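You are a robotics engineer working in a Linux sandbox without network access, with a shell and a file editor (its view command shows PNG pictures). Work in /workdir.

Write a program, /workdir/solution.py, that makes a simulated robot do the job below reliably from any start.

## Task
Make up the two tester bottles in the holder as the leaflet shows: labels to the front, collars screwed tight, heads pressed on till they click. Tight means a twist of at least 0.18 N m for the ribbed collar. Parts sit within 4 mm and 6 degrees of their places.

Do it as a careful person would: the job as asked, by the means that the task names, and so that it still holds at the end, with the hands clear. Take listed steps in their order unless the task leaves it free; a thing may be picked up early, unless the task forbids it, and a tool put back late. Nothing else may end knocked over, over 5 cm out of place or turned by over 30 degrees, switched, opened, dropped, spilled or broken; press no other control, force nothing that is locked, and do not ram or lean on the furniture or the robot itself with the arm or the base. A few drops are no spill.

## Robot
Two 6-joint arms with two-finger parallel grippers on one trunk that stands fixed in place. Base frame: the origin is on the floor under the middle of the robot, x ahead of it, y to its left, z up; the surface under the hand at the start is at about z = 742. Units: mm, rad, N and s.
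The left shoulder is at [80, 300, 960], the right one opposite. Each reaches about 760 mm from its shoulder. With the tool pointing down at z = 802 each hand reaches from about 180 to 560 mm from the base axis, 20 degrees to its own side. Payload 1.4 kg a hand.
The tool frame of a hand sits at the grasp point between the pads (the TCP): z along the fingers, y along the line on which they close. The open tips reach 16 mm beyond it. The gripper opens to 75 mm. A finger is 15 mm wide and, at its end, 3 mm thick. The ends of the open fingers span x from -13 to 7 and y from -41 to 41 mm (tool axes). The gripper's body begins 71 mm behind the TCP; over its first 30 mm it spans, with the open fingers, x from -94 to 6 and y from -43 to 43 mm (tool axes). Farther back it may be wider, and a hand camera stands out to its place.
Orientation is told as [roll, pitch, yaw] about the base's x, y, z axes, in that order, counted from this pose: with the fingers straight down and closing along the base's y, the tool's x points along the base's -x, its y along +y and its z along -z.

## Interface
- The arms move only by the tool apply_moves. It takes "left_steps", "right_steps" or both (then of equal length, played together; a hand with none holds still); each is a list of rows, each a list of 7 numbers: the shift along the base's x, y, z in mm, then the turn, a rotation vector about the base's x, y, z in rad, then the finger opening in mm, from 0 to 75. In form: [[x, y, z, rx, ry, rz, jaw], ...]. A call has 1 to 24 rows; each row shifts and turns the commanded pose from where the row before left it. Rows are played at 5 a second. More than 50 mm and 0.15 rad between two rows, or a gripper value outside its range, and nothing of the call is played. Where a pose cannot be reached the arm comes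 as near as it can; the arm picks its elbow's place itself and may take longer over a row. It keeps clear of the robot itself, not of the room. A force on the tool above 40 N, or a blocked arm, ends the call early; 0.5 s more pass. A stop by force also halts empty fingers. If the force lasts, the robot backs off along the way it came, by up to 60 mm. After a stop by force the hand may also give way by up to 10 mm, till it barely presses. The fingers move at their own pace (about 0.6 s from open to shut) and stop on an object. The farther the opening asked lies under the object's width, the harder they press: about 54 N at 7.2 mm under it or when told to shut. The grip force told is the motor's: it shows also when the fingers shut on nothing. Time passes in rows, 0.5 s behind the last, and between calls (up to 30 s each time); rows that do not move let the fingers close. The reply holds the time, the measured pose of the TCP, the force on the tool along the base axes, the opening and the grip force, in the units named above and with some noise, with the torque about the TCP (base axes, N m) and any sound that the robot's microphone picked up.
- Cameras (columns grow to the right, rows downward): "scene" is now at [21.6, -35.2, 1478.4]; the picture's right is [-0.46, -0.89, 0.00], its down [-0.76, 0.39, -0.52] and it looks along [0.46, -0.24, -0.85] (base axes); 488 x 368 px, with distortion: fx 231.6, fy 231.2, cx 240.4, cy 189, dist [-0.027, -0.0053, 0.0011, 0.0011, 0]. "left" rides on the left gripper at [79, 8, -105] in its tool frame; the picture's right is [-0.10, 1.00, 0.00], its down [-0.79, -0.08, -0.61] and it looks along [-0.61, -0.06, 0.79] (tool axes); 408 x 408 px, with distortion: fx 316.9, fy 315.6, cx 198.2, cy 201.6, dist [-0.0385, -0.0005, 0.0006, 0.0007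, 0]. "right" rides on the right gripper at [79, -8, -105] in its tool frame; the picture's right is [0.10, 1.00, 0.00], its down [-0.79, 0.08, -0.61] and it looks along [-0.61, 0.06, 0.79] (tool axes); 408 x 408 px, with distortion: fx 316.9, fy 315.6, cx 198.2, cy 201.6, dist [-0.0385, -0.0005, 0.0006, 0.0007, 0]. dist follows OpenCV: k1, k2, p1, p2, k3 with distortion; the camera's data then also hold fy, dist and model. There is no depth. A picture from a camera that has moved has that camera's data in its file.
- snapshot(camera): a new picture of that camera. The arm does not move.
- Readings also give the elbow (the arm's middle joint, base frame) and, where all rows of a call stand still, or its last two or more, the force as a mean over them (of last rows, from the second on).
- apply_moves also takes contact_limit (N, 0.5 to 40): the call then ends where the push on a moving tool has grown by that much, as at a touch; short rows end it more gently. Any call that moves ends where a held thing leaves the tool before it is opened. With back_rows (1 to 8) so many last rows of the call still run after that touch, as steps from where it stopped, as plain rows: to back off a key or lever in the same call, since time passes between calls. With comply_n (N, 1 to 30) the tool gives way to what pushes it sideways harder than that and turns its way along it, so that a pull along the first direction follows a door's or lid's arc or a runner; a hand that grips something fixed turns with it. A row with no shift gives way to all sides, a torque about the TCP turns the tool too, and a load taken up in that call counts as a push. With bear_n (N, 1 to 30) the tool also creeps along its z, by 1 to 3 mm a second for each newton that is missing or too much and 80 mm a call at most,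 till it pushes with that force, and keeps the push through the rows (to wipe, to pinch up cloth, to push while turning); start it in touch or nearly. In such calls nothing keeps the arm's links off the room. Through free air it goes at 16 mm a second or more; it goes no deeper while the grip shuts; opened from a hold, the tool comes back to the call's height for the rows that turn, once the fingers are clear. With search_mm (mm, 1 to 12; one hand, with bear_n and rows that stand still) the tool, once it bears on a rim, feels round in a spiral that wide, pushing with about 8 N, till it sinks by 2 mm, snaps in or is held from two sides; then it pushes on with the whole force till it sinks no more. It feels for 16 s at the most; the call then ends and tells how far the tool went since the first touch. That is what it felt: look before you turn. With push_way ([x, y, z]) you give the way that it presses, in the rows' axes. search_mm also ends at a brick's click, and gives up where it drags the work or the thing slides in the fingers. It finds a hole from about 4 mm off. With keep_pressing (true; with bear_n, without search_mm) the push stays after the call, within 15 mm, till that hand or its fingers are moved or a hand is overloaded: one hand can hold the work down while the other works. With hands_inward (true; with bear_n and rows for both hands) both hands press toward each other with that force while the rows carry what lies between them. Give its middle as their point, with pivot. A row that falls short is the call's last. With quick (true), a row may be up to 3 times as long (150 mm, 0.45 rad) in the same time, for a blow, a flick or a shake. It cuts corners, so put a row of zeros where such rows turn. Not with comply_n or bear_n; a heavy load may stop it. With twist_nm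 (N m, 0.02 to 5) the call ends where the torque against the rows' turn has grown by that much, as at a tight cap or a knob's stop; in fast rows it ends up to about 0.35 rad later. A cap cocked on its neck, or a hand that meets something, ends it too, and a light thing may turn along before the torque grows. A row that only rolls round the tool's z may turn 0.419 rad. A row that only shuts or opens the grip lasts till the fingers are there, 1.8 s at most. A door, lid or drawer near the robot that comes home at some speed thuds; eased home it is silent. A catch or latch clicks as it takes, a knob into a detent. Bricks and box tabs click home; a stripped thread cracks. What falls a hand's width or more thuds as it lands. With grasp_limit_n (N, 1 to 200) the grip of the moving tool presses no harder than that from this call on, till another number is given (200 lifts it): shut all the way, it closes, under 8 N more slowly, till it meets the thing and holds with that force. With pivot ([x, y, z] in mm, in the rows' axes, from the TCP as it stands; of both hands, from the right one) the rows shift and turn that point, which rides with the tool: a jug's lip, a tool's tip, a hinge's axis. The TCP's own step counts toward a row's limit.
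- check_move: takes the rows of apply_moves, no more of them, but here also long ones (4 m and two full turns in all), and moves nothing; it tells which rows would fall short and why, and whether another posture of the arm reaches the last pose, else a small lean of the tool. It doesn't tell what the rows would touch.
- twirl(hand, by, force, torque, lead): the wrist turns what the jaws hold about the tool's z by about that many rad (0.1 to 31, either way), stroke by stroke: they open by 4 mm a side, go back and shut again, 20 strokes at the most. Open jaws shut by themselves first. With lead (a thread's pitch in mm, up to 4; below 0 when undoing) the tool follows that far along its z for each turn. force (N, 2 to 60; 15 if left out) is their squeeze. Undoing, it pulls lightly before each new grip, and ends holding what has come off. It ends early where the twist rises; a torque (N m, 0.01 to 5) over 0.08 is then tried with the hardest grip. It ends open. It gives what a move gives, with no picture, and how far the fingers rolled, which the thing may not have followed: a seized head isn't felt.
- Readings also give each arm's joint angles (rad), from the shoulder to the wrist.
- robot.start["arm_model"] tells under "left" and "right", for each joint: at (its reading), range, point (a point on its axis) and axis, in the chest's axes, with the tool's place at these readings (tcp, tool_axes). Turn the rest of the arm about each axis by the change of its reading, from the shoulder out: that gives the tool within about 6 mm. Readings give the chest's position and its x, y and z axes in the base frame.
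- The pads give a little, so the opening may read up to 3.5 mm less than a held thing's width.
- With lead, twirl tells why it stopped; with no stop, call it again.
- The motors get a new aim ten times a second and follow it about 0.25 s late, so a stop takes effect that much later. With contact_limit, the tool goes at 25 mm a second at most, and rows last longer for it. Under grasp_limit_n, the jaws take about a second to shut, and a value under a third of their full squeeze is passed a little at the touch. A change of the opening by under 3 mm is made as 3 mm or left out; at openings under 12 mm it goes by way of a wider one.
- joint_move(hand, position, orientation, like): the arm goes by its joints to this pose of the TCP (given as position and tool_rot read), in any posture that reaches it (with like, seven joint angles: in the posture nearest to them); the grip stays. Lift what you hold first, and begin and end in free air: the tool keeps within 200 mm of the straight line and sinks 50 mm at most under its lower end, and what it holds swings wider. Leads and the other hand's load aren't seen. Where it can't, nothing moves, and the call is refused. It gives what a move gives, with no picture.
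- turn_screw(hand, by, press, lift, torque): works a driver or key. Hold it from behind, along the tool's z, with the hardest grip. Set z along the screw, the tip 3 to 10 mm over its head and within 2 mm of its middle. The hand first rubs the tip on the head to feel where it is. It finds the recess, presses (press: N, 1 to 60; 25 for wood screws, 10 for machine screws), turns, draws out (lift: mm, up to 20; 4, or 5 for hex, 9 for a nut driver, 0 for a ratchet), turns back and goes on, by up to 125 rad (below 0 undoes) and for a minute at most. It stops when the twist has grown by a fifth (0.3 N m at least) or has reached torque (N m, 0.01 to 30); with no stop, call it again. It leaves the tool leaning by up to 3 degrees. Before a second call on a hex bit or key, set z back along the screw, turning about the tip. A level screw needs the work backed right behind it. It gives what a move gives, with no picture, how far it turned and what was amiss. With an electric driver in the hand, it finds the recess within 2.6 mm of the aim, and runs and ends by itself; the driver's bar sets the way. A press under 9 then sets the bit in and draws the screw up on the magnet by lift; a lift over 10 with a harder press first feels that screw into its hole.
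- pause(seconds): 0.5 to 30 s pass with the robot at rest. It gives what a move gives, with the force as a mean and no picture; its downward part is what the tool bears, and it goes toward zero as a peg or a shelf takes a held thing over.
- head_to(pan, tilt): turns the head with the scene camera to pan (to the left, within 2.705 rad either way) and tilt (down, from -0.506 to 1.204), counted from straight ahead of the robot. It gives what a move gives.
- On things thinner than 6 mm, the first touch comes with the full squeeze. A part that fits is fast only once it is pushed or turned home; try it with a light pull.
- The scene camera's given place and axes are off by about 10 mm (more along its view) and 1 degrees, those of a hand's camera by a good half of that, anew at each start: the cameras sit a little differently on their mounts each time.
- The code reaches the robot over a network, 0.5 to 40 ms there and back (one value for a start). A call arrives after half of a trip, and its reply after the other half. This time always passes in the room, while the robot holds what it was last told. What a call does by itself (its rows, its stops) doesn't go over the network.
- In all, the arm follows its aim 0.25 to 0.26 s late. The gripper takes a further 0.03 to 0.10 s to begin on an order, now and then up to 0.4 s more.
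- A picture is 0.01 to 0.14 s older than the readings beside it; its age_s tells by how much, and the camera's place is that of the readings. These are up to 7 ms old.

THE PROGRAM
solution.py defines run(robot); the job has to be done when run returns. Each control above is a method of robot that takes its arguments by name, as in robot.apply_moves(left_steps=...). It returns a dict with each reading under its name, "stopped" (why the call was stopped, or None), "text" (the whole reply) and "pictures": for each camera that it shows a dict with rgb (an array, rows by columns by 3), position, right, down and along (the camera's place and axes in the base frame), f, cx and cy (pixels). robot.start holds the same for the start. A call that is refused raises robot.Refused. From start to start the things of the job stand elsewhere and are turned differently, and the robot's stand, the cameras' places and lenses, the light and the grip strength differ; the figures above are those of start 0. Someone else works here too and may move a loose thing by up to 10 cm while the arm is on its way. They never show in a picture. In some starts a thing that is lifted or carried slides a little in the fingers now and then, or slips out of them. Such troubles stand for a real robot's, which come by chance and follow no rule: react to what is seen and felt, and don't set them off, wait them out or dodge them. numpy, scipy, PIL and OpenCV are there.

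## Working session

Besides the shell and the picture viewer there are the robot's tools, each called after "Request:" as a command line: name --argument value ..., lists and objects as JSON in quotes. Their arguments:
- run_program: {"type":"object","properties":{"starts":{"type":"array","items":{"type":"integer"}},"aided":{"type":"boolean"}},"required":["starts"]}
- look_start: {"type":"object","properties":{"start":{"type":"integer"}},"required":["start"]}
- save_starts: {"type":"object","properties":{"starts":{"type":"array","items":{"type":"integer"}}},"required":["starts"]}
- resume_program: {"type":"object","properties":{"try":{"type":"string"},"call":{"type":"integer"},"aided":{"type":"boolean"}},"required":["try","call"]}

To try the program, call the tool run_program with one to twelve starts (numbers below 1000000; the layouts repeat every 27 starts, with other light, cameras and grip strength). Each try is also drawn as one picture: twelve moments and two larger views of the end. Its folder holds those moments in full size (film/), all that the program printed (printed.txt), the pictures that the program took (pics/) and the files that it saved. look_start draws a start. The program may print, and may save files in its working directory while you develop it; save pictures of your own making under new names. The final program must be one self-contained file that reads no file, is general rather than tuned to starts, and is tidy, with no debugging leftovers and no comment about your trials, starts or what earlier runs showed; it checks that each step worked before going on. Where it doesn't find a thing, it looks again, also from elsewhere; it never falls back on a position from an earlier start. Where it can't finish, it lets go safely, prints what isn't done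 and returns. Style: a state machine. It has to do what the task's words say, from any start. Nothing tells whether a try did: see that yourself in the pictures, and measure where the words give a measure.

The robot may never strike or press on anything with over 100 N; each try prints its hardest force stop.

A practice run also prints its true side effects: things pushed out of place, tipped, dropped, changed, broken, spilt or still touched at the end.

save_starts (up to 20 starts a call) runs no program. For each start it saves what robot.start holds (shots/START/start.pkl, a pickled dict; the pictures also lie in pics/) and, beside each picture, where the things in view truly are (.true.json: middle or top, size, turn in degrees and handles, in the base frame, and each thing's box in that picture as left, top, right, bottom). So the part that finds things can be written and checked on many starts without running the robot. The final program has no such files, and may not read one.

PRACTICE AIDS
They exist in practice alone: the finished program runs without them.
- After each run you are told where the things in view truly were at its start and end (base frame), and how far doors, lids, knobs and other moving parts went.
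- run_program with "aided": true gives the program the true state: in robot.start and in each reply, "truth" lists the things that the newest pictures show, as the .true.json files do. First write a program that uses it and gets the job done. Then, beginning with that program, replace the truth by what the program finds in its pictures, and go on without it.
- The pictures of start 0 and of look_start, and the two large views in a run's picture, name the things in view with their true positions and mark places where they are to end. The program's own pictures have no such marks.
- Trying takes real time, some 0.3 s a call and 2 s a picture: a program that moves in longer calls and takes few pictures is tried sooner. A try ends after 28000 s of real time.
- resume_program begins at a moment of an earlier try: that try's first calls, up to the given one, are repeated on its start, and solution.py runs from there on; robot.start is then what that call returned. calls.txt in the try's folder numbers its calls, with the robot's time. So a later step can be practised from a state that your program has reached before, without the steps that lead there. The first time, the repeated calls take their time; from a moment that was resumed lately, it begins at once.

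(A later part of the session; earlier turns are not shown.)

```bash
cd /workdir && cat src/f_planner.py src/g_hands.py
```

```text
# ------------------------------------------------------------------------------------- planning

WIDE_OPEN = 75.0


class Trouble(Exception):
    """Something did not go as planned; the job takes stock and tries again."""


@dataclass
class Hold:
    """How a kind of part is gripped: at what height and width, how hard, and where on the pads.
    The spare hold serves to stand it up when it has toppled."""
    height: float
    width: float
    force: float
    pad: tuple
    azimuths: tuple = tuple(range(0, 360, 10))
    spare: "Hold" = None

    @property
    def opening(self):
        return self.width + 16

    def grips(self, leans):
        """Tool poses in the part's frame, by lean and azimuth."""
        axes = leaning(np.array(self.azimuths) * DEG, np.array(leans)[:, None] * DEG)
        return shift(self.height * Z) @ axes @ shift(-np.array(self.pad))


@dataclass
class Step:
    """One part of the leaflet: its seat in the frame of its base, the heights above the seat at which it
    has to pass something narrow, and the height at which it rests until it is screwed or pressed home."""
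    part: Thing
    hold: Hold
    base: Thing
    seat: np.ndarray
    gates: tuple
    proud: float = 0.0
    placed: bool = False
    done: bool = False
    setbacks: int = 0
    picks: int = 0

    def __str__(self):
        return f"{self.part.name} for the {self.base.name}"

    @property
    def entry(self):
        return self.gates[0]

    @property
    def goal(self):
        return self.base.pose @ self.seat

    @property
    def offset(self):
        return inverse(self.goal) @ self.part.pose

    @property
    def toppled(self):
        return tilt(self.part.pose) > 40 * DEG

    def grips(self):
        """The hold for the part as it lies, and its leans and grips."""
        hold = self.hold.spare if self.toppled and self.hold.spare else self.hold
        leans = np.arange(-165, 181, 15) if self.toppled else np.arange(0, 61, 10)
        return hold, leans, hold.grips(leans)

    def is_in(self):
        """Whether the part has passed its first gate."""
        return np.linalg.norm(origin(self.offset)[:2]) < 10 and origin(self.offset)[2] < self.entry

    def sits(self, proud=0.0):
        """Whether the part is at its seat, or at most so far above it."""
        middle = carry(self.offset, self.hold.height * Z) - self.hold.height * Z
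        return (np.linalg.norm(middle[:2]) < 4 and -3 < middle[2] < proud + 3 and tilt(self.offset) < 6 * DEG
                and (self.part.shape.round or abs(heading(self.offset)) < 5 * DEG))


@dataclass
class Transfer:
    """An arm and a grip that bring a part to its seat, or else to a stop on the table for a new grip."""
    arm: Arm
    hold: Hold
    grip: np.ndarray
    stop: np.ndarray = None


def backed_off(tool, mm=45):
    """Where the tool comes from and leaves to: back along the fingers and somewhat up."""
    return shift(mm * unit(0.6 * Z - z_axis(tool))) @ tool


def finger_balls(opening):
    return np.vstack([shape.balls + [0, side * opening / 2, 0, 0] for side, shape in FINGERS.items()])


class Planner:
    JOINT_WEIGHTS = np.array([450, 400, 350, 220, 170, 100])
    HOVER = 12.0

    def __init__(self, world):
        self.world = world

    def obstacles(self, without=()):
        """The bodies to stay well clear of, and the floors that fingertips may come close to."""
        world = self.world
        flat = [(TABLE, world.table), (BOTTLE_BOARD, world.bottle_board), (RACK_BOARD, world.pump_board)]
        walls = world.scenery([*without, *(thing for _, thing in flat)])
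        return (walls + [(RACK, world.pump_board.pose)] * world.pump_board.known,
                [(shape, thing.pose) for shape, thing in flat if thing.known])

    @staticmethod
    def gap_to(bodies, centres, radii, limit):
        result = np.full(centres.shape[:-2], float(limit))
        for shape, T in bodies:
            result = np.minimum(result, (shape.distance(carry(inverse(T), centres), radii + limit) - radii).min(-1))
        return result

    def clearance(self, arm, joints, opening=None, touching=(), alone=False, limit=60):
        """The arm's room at many joint readings: to walls, and to floors and the bodies it is to touch."""
        held = [thing for thing in self.world.things if thing.hand is arm]
        opening = arm.gap if opening is None else opening
        hand = np.vstack([finger_balls(opening)] + [shape.balls + [0, 0, 0, 4] for shape in (PALM, HAND_CAMERA)]
                         + [np.column_stack([carry(thing.local, thing.shape.balls[:, :3]), thing.shape.balls[:, 3]])
                            for thing in held if thing not in touching])
        frames = arm.frames(joints)
        centres = np.concatenate([carry(frames[-1], hand[:, :3])]
                                 + [carry(frame, link.balls[:, :3]) for link, frame in zip(LINKS, frames[1:])], -2)
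        radii = np.concatenate([hand[:, 3]] + [link.balls[:, 3] for link in LINKS])
        walls, floors = self.obstacles([*held, *touching])
        walls += [] if alone else self.world.other(arm).bulk()
        floors += [(thing.shape, thing.pose) for thing in touching if thing not in held]
        upper_arm = len(hand) + np.arange(len(LINKS[0].balls))
        trunk = self.gap_to([(TRUNK, arm.stand())], np.delete(centres, upper_arm, -2), np.delete(radii, upper_arm), 1)
        return np.where(trunk > 0, self.gap_to(walls, centres, radii, limit), trunk), self.gap_to(floors, centres, radii, limit)

    @staticmethod
    def strain(arm, tools):
        """How awkward tool poses are for an arm; infinite out of reach."""
        joints = arm.solve(tools)
        room = joint_room(joints)
        cost = 0.15 / np.maximum(room, 0.01) + 0.3 * (joints[..., 4] - np.pi / 2) ** 2 + 0.15 * joints[..., 5] ** 2
        return np.where(room > 0.07, cost, np.inf)

    def handling_cost(self, arm, tools, rise, hold, touching):
        """Cost of gripping or letting go at tool poses, with the ways in and out; infinite where it can't be."""
        cost = self.strain(arm, tools)
        tools = tools[np.isfinite(cost)]
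        ways = np.stack([backed_off(tools, 20), backed_off(tools),
                         *(shift(height * Z) @ tools for height in np.linspace(0, rise, 3 + int(rise / 60)))])
        walls, floors = np.min(self.clearance(arm, arm.solve(ways), hold.opening, touching, True, 20), 1)
        shut = finger_balls(hold.width)
        floors = np.minimum(floors, self.gap_to(self.obstacles()[1], carry(tools, shut[:, :3]), shut[:, 3], 20))
        cramped = np.where((walls > 1.5) & (floors > 0), 8 / np.maximum(walls, 1) + 3 / np.clip(floors, 0.3, 3) - 1, np.inf)
        cost[np.isfinite(cost)] = self.strain(arm, ways).max(0) + cramped
        return cost

    def lift_height(self, part):
        """How far a part has to rise before it can move aside freely."""
        walls, heights = self.obstacles([part])[0], np.arange(15.0, 200, 5)
        steps = np.array([10, 20])[:, None, None] * compass(8) + heights[:, None, None, None] * Z
        room = self.gap_to(walls, carry(shift(steps) @ part.pose, part.shape.balls[:, :3]), part.shape.balls[:, 3], 10)
        return heights[(room > 4).all(1).any(1).argmax()] + 10

    def transfer(self, step):
        """The next grip on a part: the first of the cheapest chain of grips that ends at its seat or, with
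        a spare hold, upright on the table; None if there is none. After setbacks, chance has a say."""
        part, arms = step.part, list(self.world.arms.values())
        hold, leans, grips = step.grips()

        def costs(at, rise, touching=()):
            return np.array([self.handling_cost(arm, at @ grips, rise, hold, [part, *touching]) for arm in arms])

        picks = costs(part.pose, self.lift_height(part)) + (((leans - 30) / 40) ** 2).clip(0, 1)[:, None]
        picks += self.world.random.uniform(0, step.setbacks, picks.shape)
        seats = costs(step.goal, step.entry + self.HOVER, self.world.stack_on(step.base))
        if part.shape.round:
            seats[:] = seats.min(2, keepdims=True)
        if hold is not step.hold:
            seats[:] = np.inf
        stops, onward = [None], seats[None]
        if (picks + seats).min() > 7:
            stops = self.stops(part, step.toppled)
            lying = (tilt(stops) > 40 * DEG)[:, None, None, None]
            at_stops = np.reshape([costs(stop, 30) for stop in stops], (-1, *seats.shape))
            after = np.where(lying | (hold is step.hold), np.inf, 0)
            for _ in range(3):
                onward = np.minimum(seats, (at_stops + after).min(0, initial=np.inf))
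                after = np.minimum(after, 2 + 4 * lying + (at_stops + onward).min((1, 2, 3), keepdims=True))
            stops, onward = [None, *stops], np.concatenate([seats[None], at_stops + after])
        if not np.isfinite((picks + onward).min()):
            return None
        stop, arm, lean, azimuth = np.unravel_index((picks + onward).argmin(), onward.shape)
        return Transfer(arms[arm], hold, grips[lean, azimuth], stops[stop])

    @staticmethod
    def rake_strokes(part, azimuth, length):
        """For many attitudes of the shut fingers, the poses in which they come in over a part, dip behind its far
        edge and draw it toward an azimuth."""
        way, corners = carry(turn(Z, azimuth), X), carry(part.pose, part.shape.corners)
        slants, rolls, leans = (grid.ravel() * DEG for grid in np.meshgrid((25, 40, 50, 57), (-90, 90), range(-10, 51, 10)))
        faces, tips = turn(Z, azimuth) @ turn(Y, slants), finger_balls(0)
        tools = shift(corners.mean(0)) @ faces @ leaning(rolls, leans) @ shift((3, 0, -8))
        lowest = (carry(tools, tips[:, :3])[..., 2] - tips[:, 3]).min(1)
        tools = shift(np.outer(corners[:, 2].max() - 7 - lowest, Z)) @ tools
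        behind = (7 - np.einsum("nci,ni->nc", corners - origin(tools)[:, None], faces[:, :3, 0]).min(1)) / np.cos(slants)
        over, out = 12 * Z, (length + 5) * way
        path = np.array([out + 30 * way + 4 * over, out + over, over, 0 * Z, out])
        return shift(path[:, None] - np.outer(behind, way)) @ tools

    def rake(self, step):
        """An arm, its poses and the part's shift for drawing a part to where it can be gripped."""
        part, arms, options = step.part, self.world.arms.values(), []
        hold, _, grips = step.grips()
        walls, floors = self.obstacles([part])
        for azimuth, length in itertools.product(np.arange(0, 360, 15) * DEG, (25, 40, 55, 70)):
            run = carry(turn(Z, azimuth), np.outer(np.linspace(0, length, 10), X))
            swept = carry(shift(run) @ part.pose, part.shape.balls[:, :3]), part.shape.balls[:, 3]
            if any((gaps < gaps[0] - 1).any() for gaps in (self.gap_to(walls, *swept, 9), self.gap_to(floors, *swept, 0))):
                continue
            grip = min(self.handling_cost(arm, shift(run[-1]) @ part.pose @ grips, 25, hold, [part]).min() for arm in arms)
            for arm in arms if np.isfinite(grip) else ():
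                strokes = self.rake_strokes(part, azimuth, length)
                ways = np.linspace(strokes[:-1], strokes[1:], 4, axis=1)
                room, under = np.min(self.clearance(arm, arm.solve(ways), 0, [part], True, 20), 2)
                cost = self.strain(arm, strokes).max(0) + 30 / np.maximum(room.min(0), 1) + grip + length / 100
                cost[(room.min(0) < 3) | (under[:-1].min(0) < 0)] = np.inf
                options.append((cost.min(), arm, strokes[:, cost.argmin()], run[-1]))
        cost, *best = min(options, key=lambda option: option[0], default=[np.inf])
        if not np.isfinite(cost):
            raise Trouble("it can't be got at")
        return best

    def stroke(self, step):
        """An arm and a row of grips, clockwise about the seat, with which a part is screwed on."""
        tools, options = shift(origin(step.goal)) @ step.hold.grips(range(10, 61, 10))[:, ::-1], []
        for arm in self.world.arms.values():
            cost = self.handling_cost(arm, tools, step.proud, step.hold, self.world.stack_on(step.base))
            for count in range(4, 13):
                windows = (np.arange(cost.shape[1])[:, None] + np.arange(count)) % cost.shape[1]
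                total = cost[:, windows].max(-1) + 30 / count
                lean, first = np.unravel_index(total.argmin(), total.shape)
                options.append((total.min(), arm, tools[lean, windows[first]]))
        cost, arm, tools = min(options, key=lambda option: option[0])
        if not np.isfinite(cost):
            raise Trouble(f"no room to turn the {step.part.name}")
        return arm, tools

    def free_spots(self, part):
        """Places on the table, in front of the work, with room all around."""
        top = origin(self.world.table.pose)[2]
        spots = np.array([(x, y, top) for x in range(240, 460, 20) for y in range(-360, 361, 20)], float)
        walls, floors = self.obstacles([part])
        need = max(60, 15 + np.ptp(carry(part.shape.attitudes[0], part.shape.corners)[:, :2], axis=0).max() / 2)
        return spots[self.gap_to(walls + floors[1:], spots[:, None] + 4 * Z, np.zeros(1), need) >= need]

    def stops(self, part, lying_too):
        """Poses on the table in which a part can be put down to take a new grip."""
        spots = self.free_spots(part)
        spots = [spots[np.linalg.norm(spots[:, :2] - wish, axis=1).argmin()]
                 for wish in ((340, 0), (380, 160), (380, -160), (380, 340), (380, -340)) if len(spots)]
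        usual, *others = part.shape.attitudes
        places = [(spot, usual) for spot in spots]
        places += [(spot, other) for spot in spots[:1] for other in others if lying_too and abs(other[2, 2]) < 0.1]
        return np.reshape([shift(spot) @ turn(Z, np.arange(0, 360, 30) * DEG) @ attitude for spot, attitude in places], (-1, 4, 4))

    def nearest_stop(self, part, hold):
        """The pose on the table that a held part is most easily put down in."""
        stops = self.stops(part, True)
        cost = self.handling_cost(part.hand, stops @ inverse(part.local), 30, hold, [part]) + 10 * tilt(stops)
        if not np.isfinite(cost).any():
            raise Trouble(f"no room to put the {part.name} down")
        return stops[cost.argmin()]

    def route(self, arm, goal, margin):
        """Joint waypoints to a goal that keep a margin from everything, but for the first and last stretch."""
        ends = np.array([arm.joints, goal])
        at_ends = np.minimum(*self.clearance(arm, ends, limit=margin))

        def distance(a, b):
            return np.linalg.norm((a - b) * self.JOINT_WEIGHTS, axis=-1)

        def free(joints):
            need = np.minimum(margin, (at_ends - 2 + 0.1 * distance(joints[:, None], ends)).min(1))
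            return np.minimum(*self.clearance(arm, joints, limit=margin)) >= need

        def passable(a, b):
            return free(np.linspace(a, b, int(distance(a, b) / 12) + 2)).all()

        if passable(*ends):
            return ends
        random, tools = self.world.random, arm.frames(ends)[-1]
        inward = unit((origin(arm.foot) - origin(tools)) * [1, 1, 0])
        vias = [shift(up * Z + back * inward) @ tools for up in (0, 60, 130, 220) for back in (0, 70, 150) if up or back]
        between = arm.frames(np.linspace(*ends, 60))[-1]
        vias.append(stepped(between, random.normal((0, -0.1, 0, -70, 0, 90), (0.1, 0.2, 0.2, 70, 70, 70), (60, 6))))
        vias = arm.solve(np.vstack(vias))
        vias = vias[joint_room(vias) > 0.05]
        nodes = np.vstack([ends, vias[free(vias)]])
        lengths, checked = distance(nodes[:, None], nodes) + 40, set()
        for _ in range(400):
            before = dijkstra(lengths, indices=1, return_predecessors=True)[1]
            if before[0] < 0:
                break
            chain = [0]
            while chain[-1] != 1:
                chain.append(before[chain[-1]])
            for a, b in zip(chain, chain[1:]):
                if (a, b) not in checked and not passable(nodes[a], nodes[b]):
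                    lengths[a, b] = lengths[b, a] = 0
                    break
                checked.add((a, b))
            else:
                return nodes[chain]
        raise Trouble(f"no free way for the {arm.name} arm")

    def viewpoint(self, arm, points, azimuth, distance, margin, dip=35 * DEG, behind=()):
        """A tool pose whose camera sees the points, looking as nearly as may be from the wished side and distance."""
        ranges, dips, azimuths = (grid.ravel() for grid in np.meshgrid(
            distance * np.array([0.85, 1, 1.2, 1.5, 1.9]), np.arange(5, 66, 12) * DEG, azimuth + np.arange(-120, 121, 15) * DEG))
        cameras = leaning(azimuths, 52 * DEG - dips) @ arm.camera_mount
        eyes = points.mean(0) - ranges[:, None] * z_axis(cameras)
        tools = pose(cameras[:, :3, :3], eyes) @ inverse(arm.camera_mount)
        cost = (self.strain(arm, tools) + 2.5 * np.abs(np.log(ranges / distance))
                + 1.5 * (azimuths - azimuth) ** 2 + 2 * (dips - dip) ** 2)
        able = np.flatnonzero(np.isfinite(cost))
        able = able[np.minimum(*self.clearance(arm, arm.solve(tools[able]), WIDE_OPEN, limit=margin)) >= margin]
        able = able[np.argsort(cost[able])][:40]
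        if not len(able):
            return None
        bodies = self.world.scenery(behind) + self.world.other(arm).bulk()
        hidden = [np.mean(cast(bodies, eye, unit(points - eye))[0] < np.linalg.norm(points - eye, axis=1) - 3) for eye in eyes[able]]
        return tools[able[np.argmin(cost[able] + 6 * np.array(hidden))]]

# --------------------------------------------------------------------------------------- moving

class Hand:
    """Moves one arm and its fingers. Poses are the tool's true ones, as far as the world knows them."""
    ROWS = 24
    PARKED = 50 * DEG
    GIVE_PER_NM = 1 / np.array([80, 80, 80, 10, 10, 10]) + Arm.SAG_PER_NM

    def __init__(self, robot, planner, arm):
        self.robot, self.planner, self.world, self.arm = robot, planner, planner.world, arm
        self.aim, self.opening, self.reply = arm.read_pose, WIDE_OPEN, robot.start

    @property
    def load(self):
        return next((thing for thing in self.world.things if thing.hand is self.arm), None)

    def play(self, aims, **options):
        """Leads the commanded pose through some aims, a row for each."""
        poses = np.array([self.aim, *aims])
        rows = [[*map(float, step[3:]), *map(float, step[:3]), float(self.opening)]
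                for step in step_between(poses[:-1], poses[1:])]
        for first in range(0, len(rows), self.ROWS):
            self.reply = self.robot.apply_moves(**{self.arm.name + "_steps": rows[first:first + self.ROWS]}, **options)
            for arm in self.world.arms.values():
                arm.take_readings(self.reply)
            if self.reply["stopped"] or "short" in self.reply["text"]:
                self.aim = self.arm.read_pose
                raise Trouble(f"the {self.arm.name} arm {self.reply['stopped'] or 'fell short'}")
        self.aim = poses[-1]

    def lag(self):
        """How far the tool stands from its aim: under 3 mm in free air, more where it touches something."""
        return np.linalg.norm(origin(self.aim) - origin(self.arm.read_pose))

    def bearing(self):
        """The force with which the tool presses down."""
        return self.reply[self.arm.name + "_contact_force"][2]

    def follow(self, joints, stride, **options):
        """Moves along a close row of joint readings, by up to stride mm a row and gentler at both ends."""
        joints = np.vstack([joints_for(self.arm.side, self.aim), joints])
        if joint_room(joints).min() < min(0, joint_room(joints[0])):
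            raise Trouble(f"the {self.arm.name} arm is at the end of its reach")
        poses = link_frames(self.arm.side, joints)[-1]
        pieces = step_between(poses[:-1], poses[1:])
        lengths = np.maximum(np.linalg.norm(pieces[:, 3:], axis=1), 330 * np.linalg.norm(pieces[:, :3], axis=1))
        covered = np.concatenate([[0], np.cumsum(lengths)])
        pace = np.ones(int(covered[-1] / stride) + 2)
        pace[[0, -1]] = 0.5
        marks = np.cumsum(pace) / pace.sum() * covered[-1]
        self.play(link_frames(self.arm.side, np.column_stack([np.interp(marks, covered, joint) for joint in joints.T]))[-1], **options)
        if self.lag() < 3:
            self.aim = stepped(self.aim, 0.3 * step_between(self.aim, self.arm.read_pose))

    def move(self, tool, stride=12):
        """Moves straight to a pose."""
        start = self.arm.frames(joints_for(self.arm.side, self.aim))[-1]
        self.follow(self.arm.solve(stepped(start, np.linspace(0, 1, 30)[1:, None] * step_between(start, tool))), stride)

    def settle(self, tool, within):
        """Moves to a pose and works off what the joints' friction leaves over; it stays higher if it bears on something."""
        for _ in range(4):
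            self.move(tool, 8)
            if self.bearing() > 7:
                tool = shift(1.5 * Z) @ tool
            elif np.linalg.norm((origin(tool) - origin(self.arm.pose)) * [1, 1, 0.5]) < within:
                break

    def twist(self, tools, stride, torque):
        """Turns what is gripped along a row of poses; tells whether the twist rose to the torque."""
        try:
            self.follow(self.arm.solve(tools[1:]), stride, twist_nm=torque)
        except Trouble:
            if "torque" not in (self.reply["stopped"] or ""):
                raise
            return True
        return False

    def press(self, tool, newtons):
        """Presses straight down through a pose, harder and harder up to a force; tells whether it clicked.
        The aim leads by what each soft joint gives, so that the tool does not swerve."""
        arm = self.arm
        for push in np.arange(1.0, 30, 1.5):
            sunk = np.clip(origin(tool)[2] - origin(arm.pose)[2], -10, 20)
            torques = push * np.concatenate([np.cross(Z, origin(arm.pose)), -Z]) @ arm.joint_twists() / 1000
            self.follow([arm.solve(shift(-sunk * Z) @ tool) + self.GIVE_PER_NM * torques], 10)
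            if any(sound in str(self.reply.get("heard")) for sound in ("snap", "click")):
                return True
            if self.bearing() > newtons:
                break
        return False

    def margin(self):
        """The room to keep on a free way, given how well the hand's place among the things is known."""
        return 15 + 3 * np.linalg.norm(self.world.doubt(self.world.holder, self.arm, self.arm.pose)[3:])

    def sweep(self, waypoints, stride=40):
        """Moves through free air by the joints, after which the tool stands at its aim."""
        self.follow(np.vstack([np.linspace(a, b, 40)[1:] for a, b in zip(waypoints, waypoints[1:])]), stride)
        lag = self.lag()
        if lag > 3:
            self.aim = self.arm.read_pose
        return lag

    def travel(self, tool):
        """Goes to a pose on a free way."""
        for _ in range(2):
            if self.sweep(self.planner.route(self.arm, self.arm.solve(tool), self.margin()), 28 if self.load else 40) < 6:
                return
        raise Trouble(f"the {self.arm.name} arm is held up")

    def rest_pose(self, azimuth):
        return self.arm.foot @ turn(Z, azimuth) @ shift((270, 0, 80)) @ leaning(0, 15 * DEG)

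    def swing(self, outward=PARKED):
        """Draws the hand up and in, then swings it round: safe before anything is known of the bench."""
        side = self.arm.side
        poses = np.array([self.rest_pose(-side * self.arm.joints[0]), self.rest_pose(side * outward)])
        self.sweep([self.arm.joints, *joints_for(side, poses)])

    def park(self):
        home = self.rest_pose(self.arm.side * self.PARKED)
        if np.linalg.norm(origin(home) - origin(self.arm.pose)) > 60:
            self.travel(home)

    def keep_still(self):
        self.play([self.aim] * 2)

    def open(self, opening):
        if self.opening != opening:
            self.opening = opening
            self.keep_still()

    def shut(self, force):
        self.opening = 0.0
        self.play([self.aim] * 3, grasp_limit_n=force)
```

```bash
cd /workdir && cat src/h_eyes.py; cat dev/t11.py dev/t14.py dev/t7.py; cat dev/core.py; cat dev/z_dev.py
```

```text
# -------------------------------------------------------------------------------------- looking

class Eyes:
    """Takes pictures, keeps the world up to date with them, and searches for what is missing."""

    def __init__(self, robot, planner, hands):
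        self.robot, self.planner, self.world, self.hands = robot, planner, planner.world, hands
        self.picture = None

    def snapshot(self, camera):
        self.picture = Picture(camera, self.robot.snapshot(camera=camera)["pictures"][camera])
        arm = self.world.arms.get(camera)
        if arm:
            arm.move_to(self.picture.read_pose @ inverse(arm.read_mount))
        return self.picture

    def look(self, camera):
        """Updates all known things from a new picture and tells how each matched."""
        known = [thing for thing in self.world.things if thing.known and thing is not self.world.table]
        matches = collections.defaultdict(Match, self.world.observe(self.snapshot(camera), known))
        for bottle in self.world.bottles:
            if matches[bottle].share > 0.4 and self.label_is_behind(bottle):
                self.world.put(bottle, bottle.pose @ turn(Z, np.pi), spread(0, 0), beside=bottle, hand=bottle.hand)
        return matches

    def label_is_behind(self, bottle):
        """Whether the latest picture shows a bottle's label on the side that is taken for its back."""
        picture, camera = self.picture, self.world.camera_pose(self.picture)
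        facing = unit(carry(inverse(bottle.pose), origin(camera)) - 80 * Z)[0]
        patch = carry(bottle.pose, [(19.5 * np.sign(facing), y, z) for y in (-10, 0, 10) for z in range(60, 100, 7)])
        sight, pixels = patch - origin(camera), picture.project(carry(inverse(camera), patch))
        depth = cast(self.world.in_sight(picture.camera, [bottle]), origin(camera), unit(sight), shrink=-4)[0]
        shown = picture.shows(pixels) & (depth > np.linalg.norm(sight, axis=1))
        if abs(facing) < 0.3 or shown.sum() < 9:
            return False
        dye = sample(picture.tone, pixels[shown, None])[:, 0, 1] / PAINT_TONE[bottle.shape.paint, 1]
        return np.mean(dye > 0.55 if facing < 0 else np.abs(dye) < 0.3) > 0.8

    def track(self, thing, camera, slack, frame):
        """Looks at a thing that may have shifted by the slack; tells how it matched."""
        world = self.world
        match = self.look(camera)[thing]
        if match.due >= 10 and match.share < 0.78:
            memory = world.remember()
            world.loosen(thing, slack, frame)
            shifted = world.observe(self.picture, [thing])[thing]
            if shifted.good and shifted.share > match.share + 0.08 and shifted.due > 0.7 * match.due:
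                return shifted
            world.recall(memory)
        return match

    def glance(self, camera):
        """Looks, and searches anew for whatever stands loose and does not match any more."""
        matches = self.look(camera)
        for thing, match in matches.items():
            if match.due >= 40 and match.share < 0.5 and self.world.stands_loose(thing):
                self.find(thing, origin(thing.pose), 140)
        return matches

    def heading_holds(self, thing):
        """Tries a thing at all headings in the latest picture, and turns it if clearly more of its edges show at another."""
        world, trials = self.world, []
        before = world.remember()
        for angle in range(0, 360, 20):
            world.put(thing, thing.pose @ turn(Z, angle * DEG), spread((0, 0, 8), (1, 1, 0)), thing, thing.hand)
            match = world.observe(self.picture, [thing])[thing]
            trials.append((match.due * (match.share - 0.5) + 5 * (angle == 0), angle, world.remember()))
            world.recall(before)
        _, angle, memory = max(trials, key=lambda trial: trial[0])
        world.recall(memory if angle else before)
        return not angle

    def confirm(self, thing, at, frame, beside):
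        """Tries whether the latest picture shows a thing at about this pose, and enters it there if so."""
        memory = self.world.remember()
        self.world.put(thing, at, spread((3, 3, 10), (2, 2, 4)), beside, frame=frame)
        match = self.world.observe(self.picture, [thing])[thing]
        if match.due < 30 or match.share < 0.65:
            self.world.recall(memory)
        return thing.known

    def find(self, thing, near, radius):
        """Looks for a thing in the latest picture."""
        return Finder(self.world, self.picture).find(thing, near, radius)

    def go_and_look(self, arm, points, azimuth=None, distance=280, dip=45 * DEG, behind=()):
        """Brings a hand's camera to see some points; gives the matches, none if there is no such view."""
        hand, points = self.hands[arm], np.atleast_2d(points)
        azimuth = arm.bearing(points.mean(0)) if azimuth is None else azimuth
        tool = self.planner.viewpoint(arm, points, azimuth, distance, hand.margin() + 10, dip, behind)
        if tool is None:
            return collections.defaultdict(Match)
        hand.travel(tool)
        hand.open(WIDE_OPEN)
        return self.look(arm.name)

    def set_camera(self, arm):
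        """Finds how a hand's camera sits on its mount from the outline of the fingers."""
        for opening in (35, WIDE_OPEN):
            self.hands[arm].open(opening)
            self.world.observe(self.snapshot(arm.name), [arm])
from core import *
def jobat(r,state,k=-1):
    d=rundir(r); f=sorted(glob.glob(d+f'/st/c*_{state}.job'),key=lambda f:int(os.path.basename(f)[1:].split('_')[0]))[k]
    job=load(f,None); L['job']=job; return job
if __name__=='__main__':
  for r,k in (('027_2',-1),('027_13',7)):
    job=jobat(r,'PICK',k); w=job.world; p=job.step.part; P=job.planner; B=w.pump_board.pose
    print(r,p.name,carry(inverse(B),origin(p.pose)))
    leans=np.arange(20,66,2.5); hold=Hold(13,32,20,(-1,0,10),tuple(range(0,360,5))); grips=hold.grips(leans)
    for x in (20,35,50,62):
        o=''
        for y in (-50,-25,0,25,50):
            at=B@shift((x,y,8)); best=(-99,)
            for arm in w.arms.values():
                tools=at@grips; ok=np.isfinite(P.strain(arm,tools))
                if not ok.any(): continue
                a,b=P.clearance(arm,arm.solve(tools[ok]),hold.opening,[p],True,20); c=np.where(b>0,a,-50); i=c.argmax(); li,ai=np.argwhere(ok)[i]
                best=max(best,(c[i],arm.name[0],leans[li],wrap(ai*5*DEG)/DEG))
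            o+=f" | {best[0]:.0f} {best[1]} l{best[2]:.0f} a{best[3]:.0f}"
        print(x,o)
from t11 import *
def limiting(job,arm,T,opening,skip):
    fr=arm.frames(arm.solve(T)); P=job.planner; w=job.world
    groups={'fing':(fr[-1],finger_balls(opening)),'palm':(fr[-1],PALM.balls+[0,0,0,4]),'cam':(fr[-1],HAND_CAMERA.balls+[0,0,0,4]),'fore':(fr[2],LINKS[1].balls),'link':(fr[3],LINKS[2].balls)}
    obs=[(short(t),(t.shape,t.pose)) for t in w.things[1:] if t.known and t not in skip and t is not w.pump_board]+[('bar',(Shape(RACK.solids[:1]),w.pump_board.pose)),('post',(Shape(RACK.solids[1:]),w.pump_board.pose)),('trunk',(TRUNK,arm.stand())),('back',(BACKDROP,w.holder.pose))]
    return min((round(float(P.gap_to([b],carry(F,bl[:,:3]),bl[:,3],40))),g,n) for g,(F,bl) in groups.items() for n,b in obs)
if __name__=='__main__':
    job=jobat('027_2','PICK',-1); w=job.world; p=job.step.part; P=job.planner; B=w.pump_board.pose; arm=w.arms['right']
    w.set_down(p,B@shift((55,25,8)),1)
    S=P.rake_strokes(p,heading(B)+np.pi,50)
    N=np.array([g.ravel() for g in np.meshgrid((15, 30, 40, 50), (-90, 90), range(-15, 46, 15))]).T
    for i,n in enumerate(N):
        if n[0]<40: continue
        print(n,round(P.strain(arm,S[:,i]).max(),1),*[limiting(job,arm,S[k,i],0,[p]) for k in (2,3,4)],P.clearance(arm,arm.solve(S[:4,i]),0,[p],True,20)[1].min().round())
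from core import *
import time,sys,re
# normal transfers + lift heights from the PICK pickles
for r in sys.argv[1:]:
    d=rundir(r); out=''
    for f in sorted(glob.glob(d+'/st/c*_PICK.job'),key=lambda f:int(os.path.basename(f)[1:].split('_')[0])):
        job=load(f,None); L['job']=job; t=time.time()
        try:
            tr=job.planner.transfer(job.step)
            out+=f" {short(job.step.part)}:{tr.arm.name[0]}{180-tilt(job.step.part.pose@tr.grip)/DEG:.0f}{'' if tr.stop is None else 'S'}/L{job.planner.lift_height(job.step.part):.0f}/{time.time()-t:.0f}s"
        except Trouble as e: out+=f" {short(job.step.part)}:FAIL"
    print(r,out,flush=True)
import glob,os
os.environ.setdefault('OMP_NUM_THREADS','1');os.environ.setdefault('OPENBLAS_NUM_THREADS','1')
for _f in sorted(glob.glob('/workdir/src/[a-y]_*.py'))+['/workdir/dev/z_dev.py']: exec(compile(open(_f).read(),_f,'exec'))
np.set_printoptions(suppress=True,linewidth=200,precision=2)
L=_L;load=_load;short=_short;rel=_rel;true=_true
def rundir(r): return sorted(glob.glob(f'/workdir/runs/{r}*' if '_' not in r else f'/workdir/runs/{r.split("_")[0]}_start{r.split("_")[1]}'))[0]
def replay(r,n):
    d=rundir(r);job=_load(f'{d}/st/p{int(n):03d}.job',None);_L['job']=job
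    cam,data,_L['truth']=pickle.load(open(f'{d}/st/p{int(n):03d}.pkl','rb'));data['rgb']=cv2.imdecode(data['rgb'],1)
    pic=Picture(cam,data);pic.rgb=data['rgb'];arm=job.world.arms.get(cam)
    for t,c in zip(job.world.bottles,COLOURS): t.shape=bottle_shape(c)
    for t,c in zip(job.world.rings,COLOURS): t.shape=ring_shape(c)
    if arm: arm.move_to(pic.read_pose@inverse(arm.read_mount))
    job.eyes.picture=pic
    return job,pic
def draw(w,pic,k=1.5,label=''):
    im=cv2.resize(pic.rgb,None,fx=k,fy=k,interpolation=cv2.INTER_CUBIC)
    ts=[t for t in w.things[1:] if t.known]
    if ts:
        o=w.outline(pic,ts)[0]
        for p in ((o.pixel+.5)*k-.5).round().astype(int): im[p[1],p[0]]=(255,255,0) if im[p[1],p[0]].mean()<150 else (255,0,0)
    if pic.camera!='scene': im=np.ascontiguousarray(im[::-1,::-1])
    cv2.putText(im,label,(3,14),0,.5,(0,255,255),1);return im
def sheet(ims,cols):
    H=max(i.shape[0] for i in ims);W=max(i.shape[1] for i in ims)
    ims=[np.pad(i,((0,H-i.shape[0]),(0,W-i.shape[1]),(0,0))) for i in ims];cols=min(cols,len(ims));ims+=[ims[0]*0]*(-len(ims)%cols)
    cv2.imwrite('/tmp/m.png',np.vstack([np.hstack(ims[i:i+cols]) for i in range(0,len(ims),cols)])[...,::-1])

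# ---- development harness
import pickle, os, time, io, traceback, sys
np.set_printoptions(suppress=True, linewidth=220, precision=1)
_G = globals()
_L = dict(calls=0, pics=0, job=None, f=None, truth={}, clock=0)
def log(*a):
    print(*a, file=_L['f'], flush=True)
def _short(t):
    w = _L['job'].world
    n = ''.join(x[:2] for x in t.name.split())
    for g in (w.pumps, w.collars, w.heads):
        if t in g: n += str(g.index(t))
    return n
def _statics():
    d = {k: v for k, v in _G.items() if isinstance(v, (Shape, Hold, type)) and not k.startswith('_')}
    d.update({f'State.{s.name}': s for s in State})
    return d
def _dump(job, path):
    ids = {id(v): k for k, v in _statics().items()}; ids[id(job.robot)] = 'robot'
    class P(pickle.Pickler):
        def persistent_id(self, o):
            return 'none' if isinstance(o, Picture) else ids.get(id(o))
    with open(path, 'wb') as f: P(f).dump(job)
def _load(path, robot):
    d = _statics(); d['robot'] = robot; d['none'] = None
    class U(pickle.Unpickler):
        def persistent_load(self, k): return d[k]
    job = U(open(path, 'rb')).load(); w = job.world
    if not hasattr(w, 'floor_heights'): w.floor_heights = {w.holder: PLATE_TOP, w.bottle_board: BOARD_TOP, w.pump_board: BOARD_TOP}
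    if not hasattr(job, 'fallback'): job.fallback = State.CHOOSE
    if job.transfer and not hasattr(job.transfer, 'hold'): job.transfer.hold = job.step.hold
    return job
class _Robot:
    def __init__(s, r): s._r = r; s.start = r.start; s.Refused = r.Refused
    def __getattr__(s, n):
        def call(**kw):
            _L['calls'] += 1
            r = getattr(s._r, n)(**kw)
            if n == 'snapshot':
                _L['pics'] += 1; _L['truth'] = r.get('truth') or []
                job = _L['job']; d = dict(r['pictures'][kw['camera']]); d['rgb'] = cv2.imencode('.png', np.asarray(d['rgb']))[1]
                pickle.dump((kw['camera'], d, _L['truth']), open(f"st/p{_L['pics']:03d}.pkl", 'wb')); _dump(job, f"st/p{_L['pics']:03d}.job")
            elif n == 'apply_moves':
                h = 'left' if 'left_steps' in kw else 'right'; R = np.array(kw[h + '_steps'])
                o = {k: v for k, v in kw.items() if not k.endswith('steps')}
                extra = {k: v for k, v in r.items() if not k.startswith(('left_', 'right_', 'left joints', 'right joints', 'chest', 'head', 'text', 'pictures', 'clock', 'truth', 'stop'))}
                log(f"   c{_L['calls']} t{r['clock']:.0f} {h[0]} n{len(R)} d{R[:, :3].sum(0)} r{R[:, 3:6].sum(0) / DEG} j{R[-1, 6]:.0f} {o or ''} -> {np.array(r[h + '_position'])} F{np.array(r[h + '_contact_force'])} M{r[h + '_moment']} g{r[h + '_finger_gap']}/{r[h + '_finger_force']} {(r['stopped'] or '')[:70]} {extra or ''}{_yaw(r)}")
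            elif n != 'head_to':
                log(f"   c{_L['calls']} {n} {kw}", {k: v for k, v in r.items() if not k.startswith(('chest', 'head', 'text', 'pictures', 'truth')) and not any(x in k for x in ('elbow', 'joint', 'rot'))})
            return r
        return call
_NM = {'holder': 'bottle holder', 'green ring': 'green neck ring', 'pink ring': 'pink neck ring', 'collar': 'ribbed collar', 'head': 'pump head'}
def _true(t):
    c = carry(t.pose, t.shape.middle)
    T = [x for x in _L['truth'] if x['name'] == _NM.get(t.name, t.name)]
    return min(T, key=lambda x: np.linalg.norm(c - x['centre'])) if T else None
def _yaw(r):
    job = _L['job']
    if job.state is not State.TIGHTEN or not r.get('truth'): return ''
    _L['truth'] = r['truth']; a, b = _true(job.step.part), _true(job.step.base)
    return f" Y{(b['yaw'] - a['yaw']) % 360:.0f}" if a and b else ''
def _rel(job):
    st = job.step
    if not st or not st.part.known: return ''
    p = st.part; o = ''
    r = to_twist(inverse(st.goal) @ p.pose)
    if np.linalg.norm(r[3:5]) < 30: o += f" seat{r[3:]} ax{z_axis(inverse(st.goal) @ p.pose)[:2] / DEG}" + ('' if p.shape.round else f" yaw{r[2] / DEG:.1f}") + f" btilt{tilt(st.base.pose) / DEG:.1f}"
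    if p.hand: o += f" inhand{carry(p.local, st.hold.height * Z)} a{z_axis(p.local)[:2] / DEG}"
    for t in (p, st.base):
        x = _true(t)
        if x: o += f" T{carry(t.pose, t.shape.middle) - x['centre']}" + (f"/{x.get('tilt')}" if x.get('tilt') else '')
    return o
def _wrap(cls, name, after):
    f = getattr(cls, name)
    def g(self, *a, **k):
        r = f(self, *a, **k); after(self, r, *a, **k); return r
    setattr(cls, name, g)
def _after_obs(w, m, pic, subjects, seek=True, **k):
    if seek and _L['f'] and sys._getframe(2).f_code.co_name not in ('try_out', 'heading_holds'): log(f"  p{_L['pics']} {pic.camera[0]} " + ' '.join(f"{_short(k)}{v.due}:{v.share * 100:.0f}" for k, v in m.items() if v.due) + _rel(_L['job']))
_wrap(World, 'observe', _after_obs)
_wrap(Finder, 'find', lambda s, r, t, *a, **k: _L['f'] and log(f"  find {_short(t)} {r} {origin(t.pose)} h{heading(t.pose) / DEG:.0f} t{tilt(t.pose) / DEG:.0f}", (lambda x: x and (x['centre'], x.get('yaw'), x.get('tilt')))(_true(t)) or ''))
_adv = Job.advance
class _Stop(BaseException): pass
def _advance(job):
    i = next((i for i, s in enumerate(job.steps) if s is job.step), -1)
    log(f"== {job.state.name} step{i} {job.step.part.name if job.step else ''} call{_L['calls']} cpu{time.process_time():.0f}")
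    _dump(job, f"st/c{_L['calls']}_{job.state.name}.job")
    if STOP and STOP(job, i): raise _Stop
    _adv(job)
Job.advance = _advance
Trouble.__init__ = lambda s, *a: (Exception.__init__(s, *a), _L['f'] and 'torque grew' not in a[0] and log('!! Trouble', a[0][:110]), None)[2]
def run(robot):
    os.makedirs('st', exist_ok=True); _L['f'] = open('log.txt', 'w'); robot = _Robot(robot)
    if RESUME:
        job = _load(RESUME, robot); _L['calls'] = int(os.path.basename(RESUME)[1:].split('_')[0])
    else: job = Job(robot)
    _L['job'] = job
    try:
        if EXPERIMENT: EXPERIMENT(job)
        else: job.run()
    except _Stop: pass
    except Exception: log(traceback.format_exc()); print(traceback.format_exc()[-400:])
    log(f"end calls{_L['calls']} pics{_L['pics']} cpu{time.process_time():.0f}")
STOP = RESUME = EXPERIMENT = None
_wrap(Hand, 'play', lambda h, r, *a, **k: _L['f'] and h.lag() > 2 and log('      lag', origin(h.aim) - origin(h.arm.read_pose), (joints_for(h.arm.side, h.aim) - h.arm.joints) * 1000))
```

```bash
cd /workdir && cat src/b_shapes.py | sed -n 120,259p; cat src/a_geometry.py | sed -n 95,182p
```

```text
    normals = np.vstack([unit(out + Z * (radius - top_radius) / (top - bottom)), Z, -Z])
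    edges = [straight_edge(bottom * Z, top * Z, (radius, top_radius))]
    edges += itertools.compress([round_edge(radius, bottom), round_edge(top_radius, top)], rims)
    if bore:
        edges += [round_edge(bore, bottom), round_edge(bore, top)]
    return Solid(paint, corners, bounding_planes(corners, normals), np.vstack(edges),
                 bounding_planes(bore * out, out) if bore else None)


def pipe(paint, start, end, radius, rims):
    start, end = np.array(start, float), np.array(end, float)
    return barrel(paint, 0, np.linalg.norm(end - start), radius, rims=rims).placed(aligned(shift(start), end - start))


def hull(paint, corners, outline=()):
    edges = [straight_edge(a, b) for a, b in zip(outline, outline[1:])]
    planes = np.unique(ConvexHull(corners).equations.round(5), axis=0)
    return Solid(paint, np.array(corners, float), planes, np.vstack(edges + [np.zeros((0, 8))]))


def beads(start, end, radius, end_radius=None):
    """A row of balls (centre, radius), which stand in for a moving body when room is checked."""
    ends = np.array([[*start, radius], [*end, end_radius or radius]], float)
    return np.linspace(*ends, int(np.linalg.norm(ends[1, :3] - ends[0, :3]) / max(ends[:, 3].mean(), 5)) + 2)


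class Shape:
    """Some solids, the first of which has the paint that the thing is best told by. It can rest with any
    of the directions in ups pointing up, most likely with the first."""

    def __init__(self, solids, balls=(), ups=(Z,)):
        self.solids, self.paint = solids, PAINT[solids[0].paint]
        self.balls = np.vstack([np.zeros((0, 4)), *balls])
        self.edges = np.vstack([solid.edges for solid in solids])
        self.corners = np.vstack([solid.corners for solid in solids])
        self.box = bounding_planes(self.corners, np.vstack([np.eye(3), -np.eye(3)]))
        self.middle = (self.corners.min(0) + self.corners.max(0)) / 2
        self.round = np.isclose(*np.ptp(self.corners, axis=0)[:2])
        turns = np.array([inverse(aligned(np.eye(4), np.array(up))) for up in ups])
        self.attitudes = shift(-carry(turns, self.corners).min(1) * Z - carry(turns, self.middle) * (X + Y)) @ turns

    def distance(self, points, matters=np.inf):
        """Lower bound of the points' distances, worked out in detail where it is under matters."""
        result = (np.abs(points - self.middle) + self.box[:3, 3] + self.middle).max(-1)
        near = result < matters
        if near.any():
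            result[near] = np.min([solid.distance(points[near]) for solid in self.solids], 0)
        return result


# Every thing has its origin in the middle of its foot; its front faces along -x.
PLATE_TOP, POCKET_TOP, POCKET_X, POCKET_Y = 12.0, 52.0, 5.0, 50.0
BOARD_TOP, RACK_TOP, RACK_X, RACK_HOLE_Y = 8.0, 168.0, 48.3, 35.0
SHOULDER_TOP, NECK_TOP = 130.0, 160.0
FLANGE, STEM_STEP, STEM_TOP = 148.0, 176.0, 186.0

HOLDER = Shape([sticker("yellow", (-39.5, 0, PLATE_TOP + 0.1), (21.6, 120.3, 0)),
                block("plate", (0, 0, 5.8), (99.7, 219, 11.6)),
                *(block("pocket", (POCKET_X, y, 32), (54, 72, 40), wall=5.65) for y in (POCKET_Y, -POCKET_Y))])
BOTTLE_BOARD = Shape([block("board", (0, 0, 4), (160, 190, BOARD_TOP))])
RACK_BOARD = Shape([block("board", (0, 0, 4), (160, 210, BOARD_TOP))])
RACK = Shape([block("board", (RACK_X, 0, RACK_TOP - 1.5), (36, 150, 3.5)),
              *(block("board", (RACK_X, y, 86.5), (35.2, 5.7, 157)) for y in (72.1, -72.1))])
PUMP_BOARD = Shape(RACK_BOARD.solids + RACK.solids)
PUMP = Shape([barrel("white", 0, 106, 2.55, rims=(True, False)), barrel("white", 106, 116, 2.55, 6.9, rims=()),
              barrel("white", 116, FLANGE, 6.9, rims=()), barrel("white", FLANGE, 150, 11.6),
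              barrel("white", 150, STEM_STEP, 5.9), barrel("white", STEM_STEP, 184.5, 4.3, rims=()),
              barrel("white", 184.5, STEM_TOP, 4.3, 3, rims=(False, True))],
             [beads(2 * Z, 110 * Z, 3), beads(118 * Z, 180 * Z, 7), [(0, 0, 149, 10)]], [(1, 0, 0.06), (1, 0, -0.2)])
COLLAR = Shape([barrel("white", 0, 18, 16, bore=13, rims=(True, False)),
                barrel("white", 18, 20, 16, bore=6.3, rims=(False, True))],
               [beads(11 * out + 5 * Z, 11 * out + 15 * Z, 5) for out in compass(8)], [Z, X, -Z])
HEAD = Shape([barrel("black", 0, 11, 8.3, rims=(True, False)), barrel("black", 11, 21, 12, rims=(True, False)),
              barrel("black", 21, 22, 12, 11.2, rims=(False, True)),
              pipe("black", (-11.5, 0, 16.5), (-30.5, 0, 16.5), 3.5, ()),
              pipe("black", (-30, 0, 16.6), (-36.3, 0, 12.6), 3.4, (False, True))],
             [[(0, 0, 8, 8), (0, 0, 13, 12)], beads((-14, 0, 16.5), (-35, 0, 14), 4)],
             [Z, (0.24, 1, 0), (0.24, -1, 0), -Z, (0.34, 0, 1)])


def bottle_body(paint, wide=9.9, narrow=3.7):
    """A box with widely rounded sides and shoulder, and a narrowly rounded foot."""
    posts = np.array([(1, 1, 0), (-1, 1, 0), (-1, -1, 0), (1, -1, 0)]) * (19 - wide, 28 - wide, 0)
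    top, foot = posts + (SHOULDER_TOP - wide) * Z, posts + narrow * Z
    normals = unit(np.vstack([compass(24), *(compass(16) + up * Z for up in (-1, 0.5, 1.5)), Z, -Z]))
    foot_rim = (foot[:, None] + (wide - narrow) * compass(48)).reshape(-1, 3)
    planes = np.minimum(bounding_planes(top, normals, wide), bounding_planes(foot_rim, normals, narrow))
    edges = []
    for i, out in enumerate((wide - narrow) * compass(4)):
        edges += [straight_edge(foot[i], top[i], (wide, wide)), straight_edge(top[i - 1], top[i], (wide, wide)),
                  straight_edge(foot[i - 1] + out, foot[i] + out, (narrow, narrow))]
    return Solid(paint, (CORNERS + Z) * (19, 28, SHOULDER_TOP / 2), planes, np.vstack(edges))


def bottle_shape(paint):
    return Shape([bottle_body(paint), barrel(paint, SHOULDER_TOP - 0.1, NECK_TOP, 11.8, bore=8.5),
                  sticker("label", (-19.3, 0, 77.7), (0, 38, 54.8)), sticker("band", (-19.3, 0, 110.7), (0, 38, 11.1))],
                 [beads((x, y, 10), (x, y, 120), 10) for x in (-9, 9) for y in (-18, 0, 18)]
                 + [beads(135 * Z, 148 * Z, 12)], [Z, X, -X, Y, -Y])


def ring_shape(paint):
    return Shape([barrel(paint, 0.15, 11.85, 18.35, bore=13.4)], [[(*(14 * out + 6 * Z), 5) for out in compass(12)]], [Z, X])


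# The robot's own parts: a finger (at zero opening) and the palm in the tool's frame, then the links.
FINGER_OUTLINE = np.array([(6.4, 24.16, -52.4), (6, 7.53, -11.81), (5.94, 2.65, 15.72), (4.69, 0.25, 16.34),
                           (-7.51, -0.33, 13.21), (-52.4, 2.21, -37.57)])
FINGER_WAIST = [(6, 7.53, -11.81), (6, 1.1, -11.81), (-29.6, 0.92, -11.81), (-29.6, 4.5, -11.81)]
FINGER_ROOT = [(6.4, 24.16, -52.4), (6, 2.5, -52.4), (-66, 3, -52.4), (-66, 20, -52.4)]


def finger_shape(side):
    mirror = np.array([1, side, 1])
    tip = np.vstack([FINGER_OUTLINE[2:5], [(-7.5, 2.4, 13.2)], FINGER_WAIST]) * mirror
    balls = np.vstack([beads((4, 1.5, 14), (2.5, 4, -12), 2, 3.5), beads((-6, 1.5, 12), (-26, 3, -12), 2, 3),
                       beads((-1, 1.5, 14), (-12, 4, -12), 2, 3.5), beads((2, 5, -17), (-4, 13, -56), 4, 11),
                       beads((-15, 5, -17), (-30, 13, -56), 4, 11), beads((-30, 4, -17), (-58, 13, -56), 4, 11),
                       beads((-72, 13, -63), (-90, 13, -66), 11)])
    return Shape([hull("black", tip, FINGER_OUTLINE * mirror),
                  hull("black", np.vstack([FINGER_WAIST, FINGER_ROOT]) * mirror),
                  hull("black", ((-46, 13.5, -62) + CORNERS * (52.5, 11, 10)) * mirror)], [balls * [1, side, 1, 1]])


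FINGERS = {side: finger_shape(side) for side in (1, -1)}
PALM = Shape([block("black", (-44, 0, -76), (101, 88, 30)), pipe("black", (-44, 0, -195), (-44, 0, -90), 30, ())],
             [beads((x, -30, -77), (x, 30, -77), 16) for x in (-8, -32, -56, -80)]
             + [beads((-44, 0, -110), (-44, 0, -180), 33), [(-80, 0, -100, 18)]])
HAND_CAMERA = Shape([block("black", (88, 0, -124), (36, 46, 50)), pipe("black", (-16, 0, -124), (85, 0, -130), 12, ())],
                    [beads((86, 0, -114), (90, 0, -134), 22), beads((-10, 0, -124), (70, 0, -130), 13)])
LINKS = [Shape([pipe("other", start - radius * unit(end - start), end + radius * unit(end - start), radius, ())
                for start, end, radius in rods], [beads(*rod) for rod in rods])
         for rods in ([(0 * Z, UPPER_ARM * Z, 50)], [(0 * Z, FOREARM * Z, 45)],
                      [(0 * Z, WRIST_LINK * Z, 40), (-59 * X + 40 * Z, -59 * X + WRIST_LINK * Z, 39)])]
TRUNK = Shape([block("other", (-30, 0, 435), (400, 1000, 870)), block("other", (-50, 0, 1200), (200, 130, 700)),
               *(pipe("other", (60, y, 700), (60, y, 1090), 60, ()) for y in (300, -300))])
TABLE = Shape([block("wood", (500, 0, -50), (1400, 2400, 100))])
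BACKDROP = Shape([block("other", (445, 0, 300), (400, 2400, 600))])



def step_between(start, end):
    """Turn and shift from one pose to another, both along the outer axes."""
    return np.concatenate([to_twist(end @ inverse(start))[..., :3], origin(end) - origin(start)], -1)


def stepped(start, step):
    return pose((from_twist(step) @ start)[..., :3, :3], origin(start) + step[..., 3:])


def aligned(T, direction, about=None):
    """T, turned the shortest way about a point so that its z runs along the direction."""
    axis = unit(np.cross(z_axis(T), direction) + 1e-9 * T[:3, 0])
    return turn_about(origin(T) if about is None else about, axis, angle_between(z_axis(T), direction)) @ T


def adjoint(T):
    """Maps a small twist in frame T to the twist about the outer origin."""
    axes = T[:3, :3]
    return np.block([[axes, np.zeros((3, 3))], [np.cross(origin(T), axes.T).T, axes]])


def spread(degrees, mm):
    """Standard deviations of a twist."""
    return np.concatenate([np.ones(3) * degrees * DEG, np.ones(3) * mm])


# ---------------------------------------------------------------------------------- kinematics

POINTING_DOWN = pose(np.diag([-1.0, 1.0, -1.0]))
SHOULDER_AXIS, SHOULDER_OFFSET = np.array([60.0, 300.0, 960.0]), 20.0
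UPPER_ARM, FOREARM, FOREARM_CRANK, WRIST_LINK = 264.0, 252.2, 0.2402, 74.0
WRIST_IN_TOOL = np.array([-44.4, 0.0, -166.2])
JOINT_LOW = np.array([-2.583, -1.536, 0.5, -1.536, 0.035, -2.059])
JOINT_HIGH = np.array([3.019, 2.059, 3.054, 1.536, 3.107, 2.059])
LINK_KG = np.array([1.4, 1.0, 0.45, 0.4, 0.7])


def leaning(azimuth, lean):
    """Tool orientation whose fingers lean from straight down toward an azimuth."""
    return turn(Z, azimuth) @ turn(Y, -np.asarray(lean)) @ POINTING_DOWN


def link_frames(side, joints):
    """Frames of shoulder axis, upper arm, forearm, wrist link, wrist and tool; side is +1 for left."""
    q = np.moveaxis(joints, -1, 0)
    column = shift(SHOULDER_AXIS * [1, side, 1]) @ turn(Z, -side * q[0])
    upper = column @ shift(SHOULDER_OFFSET * X) @ turn(Y, q[1])
    fore = upper @ shift(UPPER_ARM * Z) @ turn(Y, q[2] - FOREARM_CRANK)
    link = fore @ shift(FOREARM * Z) @ turn(Y, q[3] + FOREARM_CRANK)
    wrist = link @ shift(WRIST_LINK * Z) @ turn(X, -side * (q[4] - np.pi / 2))
    return column, upper, fore, link, wrist, wrist @ turn(Z, -side * q[5]) @ shift(-WRIST_IN_TOOL)


def joints_for(side, tool):
    """Joint angles for tool poses; out of reach, the elbow comes out beyond its limit."""
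    wrist = carry(tool, WRIST_IN_TOOL) - SHOULDER_AXIS * [1, side, 1]
    azimuth = np.arctan2(wrist[..., 1], wrist[..., 0])
    in_plane = turn(Z, -azimuth) @ tool
    pitch = np.arctan2(in_plane[..., 0, 2], in_plane[..., 2, 2]) % (2 * np.pi)
    swing = np.arcsin(np.clip(in_plane[..., 1, 2], -1, 1))
    out = np.hypot(wrist[..., 0], wrist[..., 1]) - SHOULDER_OFFSET - WRIST_LINK * np.sin(pitch)
    up = wrist[..., 2] - WRIST_LINK * np.cos(pitch)
    cosine = np.clip((out ** 2 + up ** 2 - UPPER_ARM ** 2 - FOREARM ** 2) / (2 * UPPER_ARM * FOREARM), -1, 1)
    bend = np.arccos(cosine)
    shoulder = np.arctan2(out, up) - np.arctan2(FOREARM * np.sin(bend), UPPER_ARM + FOREARM * cosine)
    elbow = bend + FOREARM_CRANK
    roll = heading(turn(X, swing) @ turn(Y, -pitch) @ in_plane)
    return np.stack([-side * azimuth, shoulder, elbow, pitch - shoulder - elbow,
                     np.pi / 2 + side * swing, -side * roll], -1)


def joint_room(joints):
    return np.minimum(joints - JOINT_LOW, JOINT_HIGH - joints).min(-1)


def gravity_torques(side, joints):
    """Rough torque of the arm's own weight on each joint, in N m."""
    _, upper, fore, link, wrist, _ = link_frames(side, joints)
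    masses = np.stack([carry(upper, UPPER_ARM / 2 * Z), carry(fore, FOREARM / 2 * Z), origin(link),
                       origin(wrist), carry(wrist, 85 * Z)], -2)
    torques = np.zeros(np.shape(joints))
    for joint, frame, axis in ((1, upper, Y), (2, fore, Y), (3, link, Y), (4, wrist, -side * X)):
        lever = LINK_KG[joint - 1:] @ (masses[..., joint - 1:, :] - origin(frame)[..., None, :])
        torques[..., joint] = np.sum(np.cross(lever, -9.81e-3 * Z) * (frame[..., :3, :3] @ axis), -1)
    return torques
```

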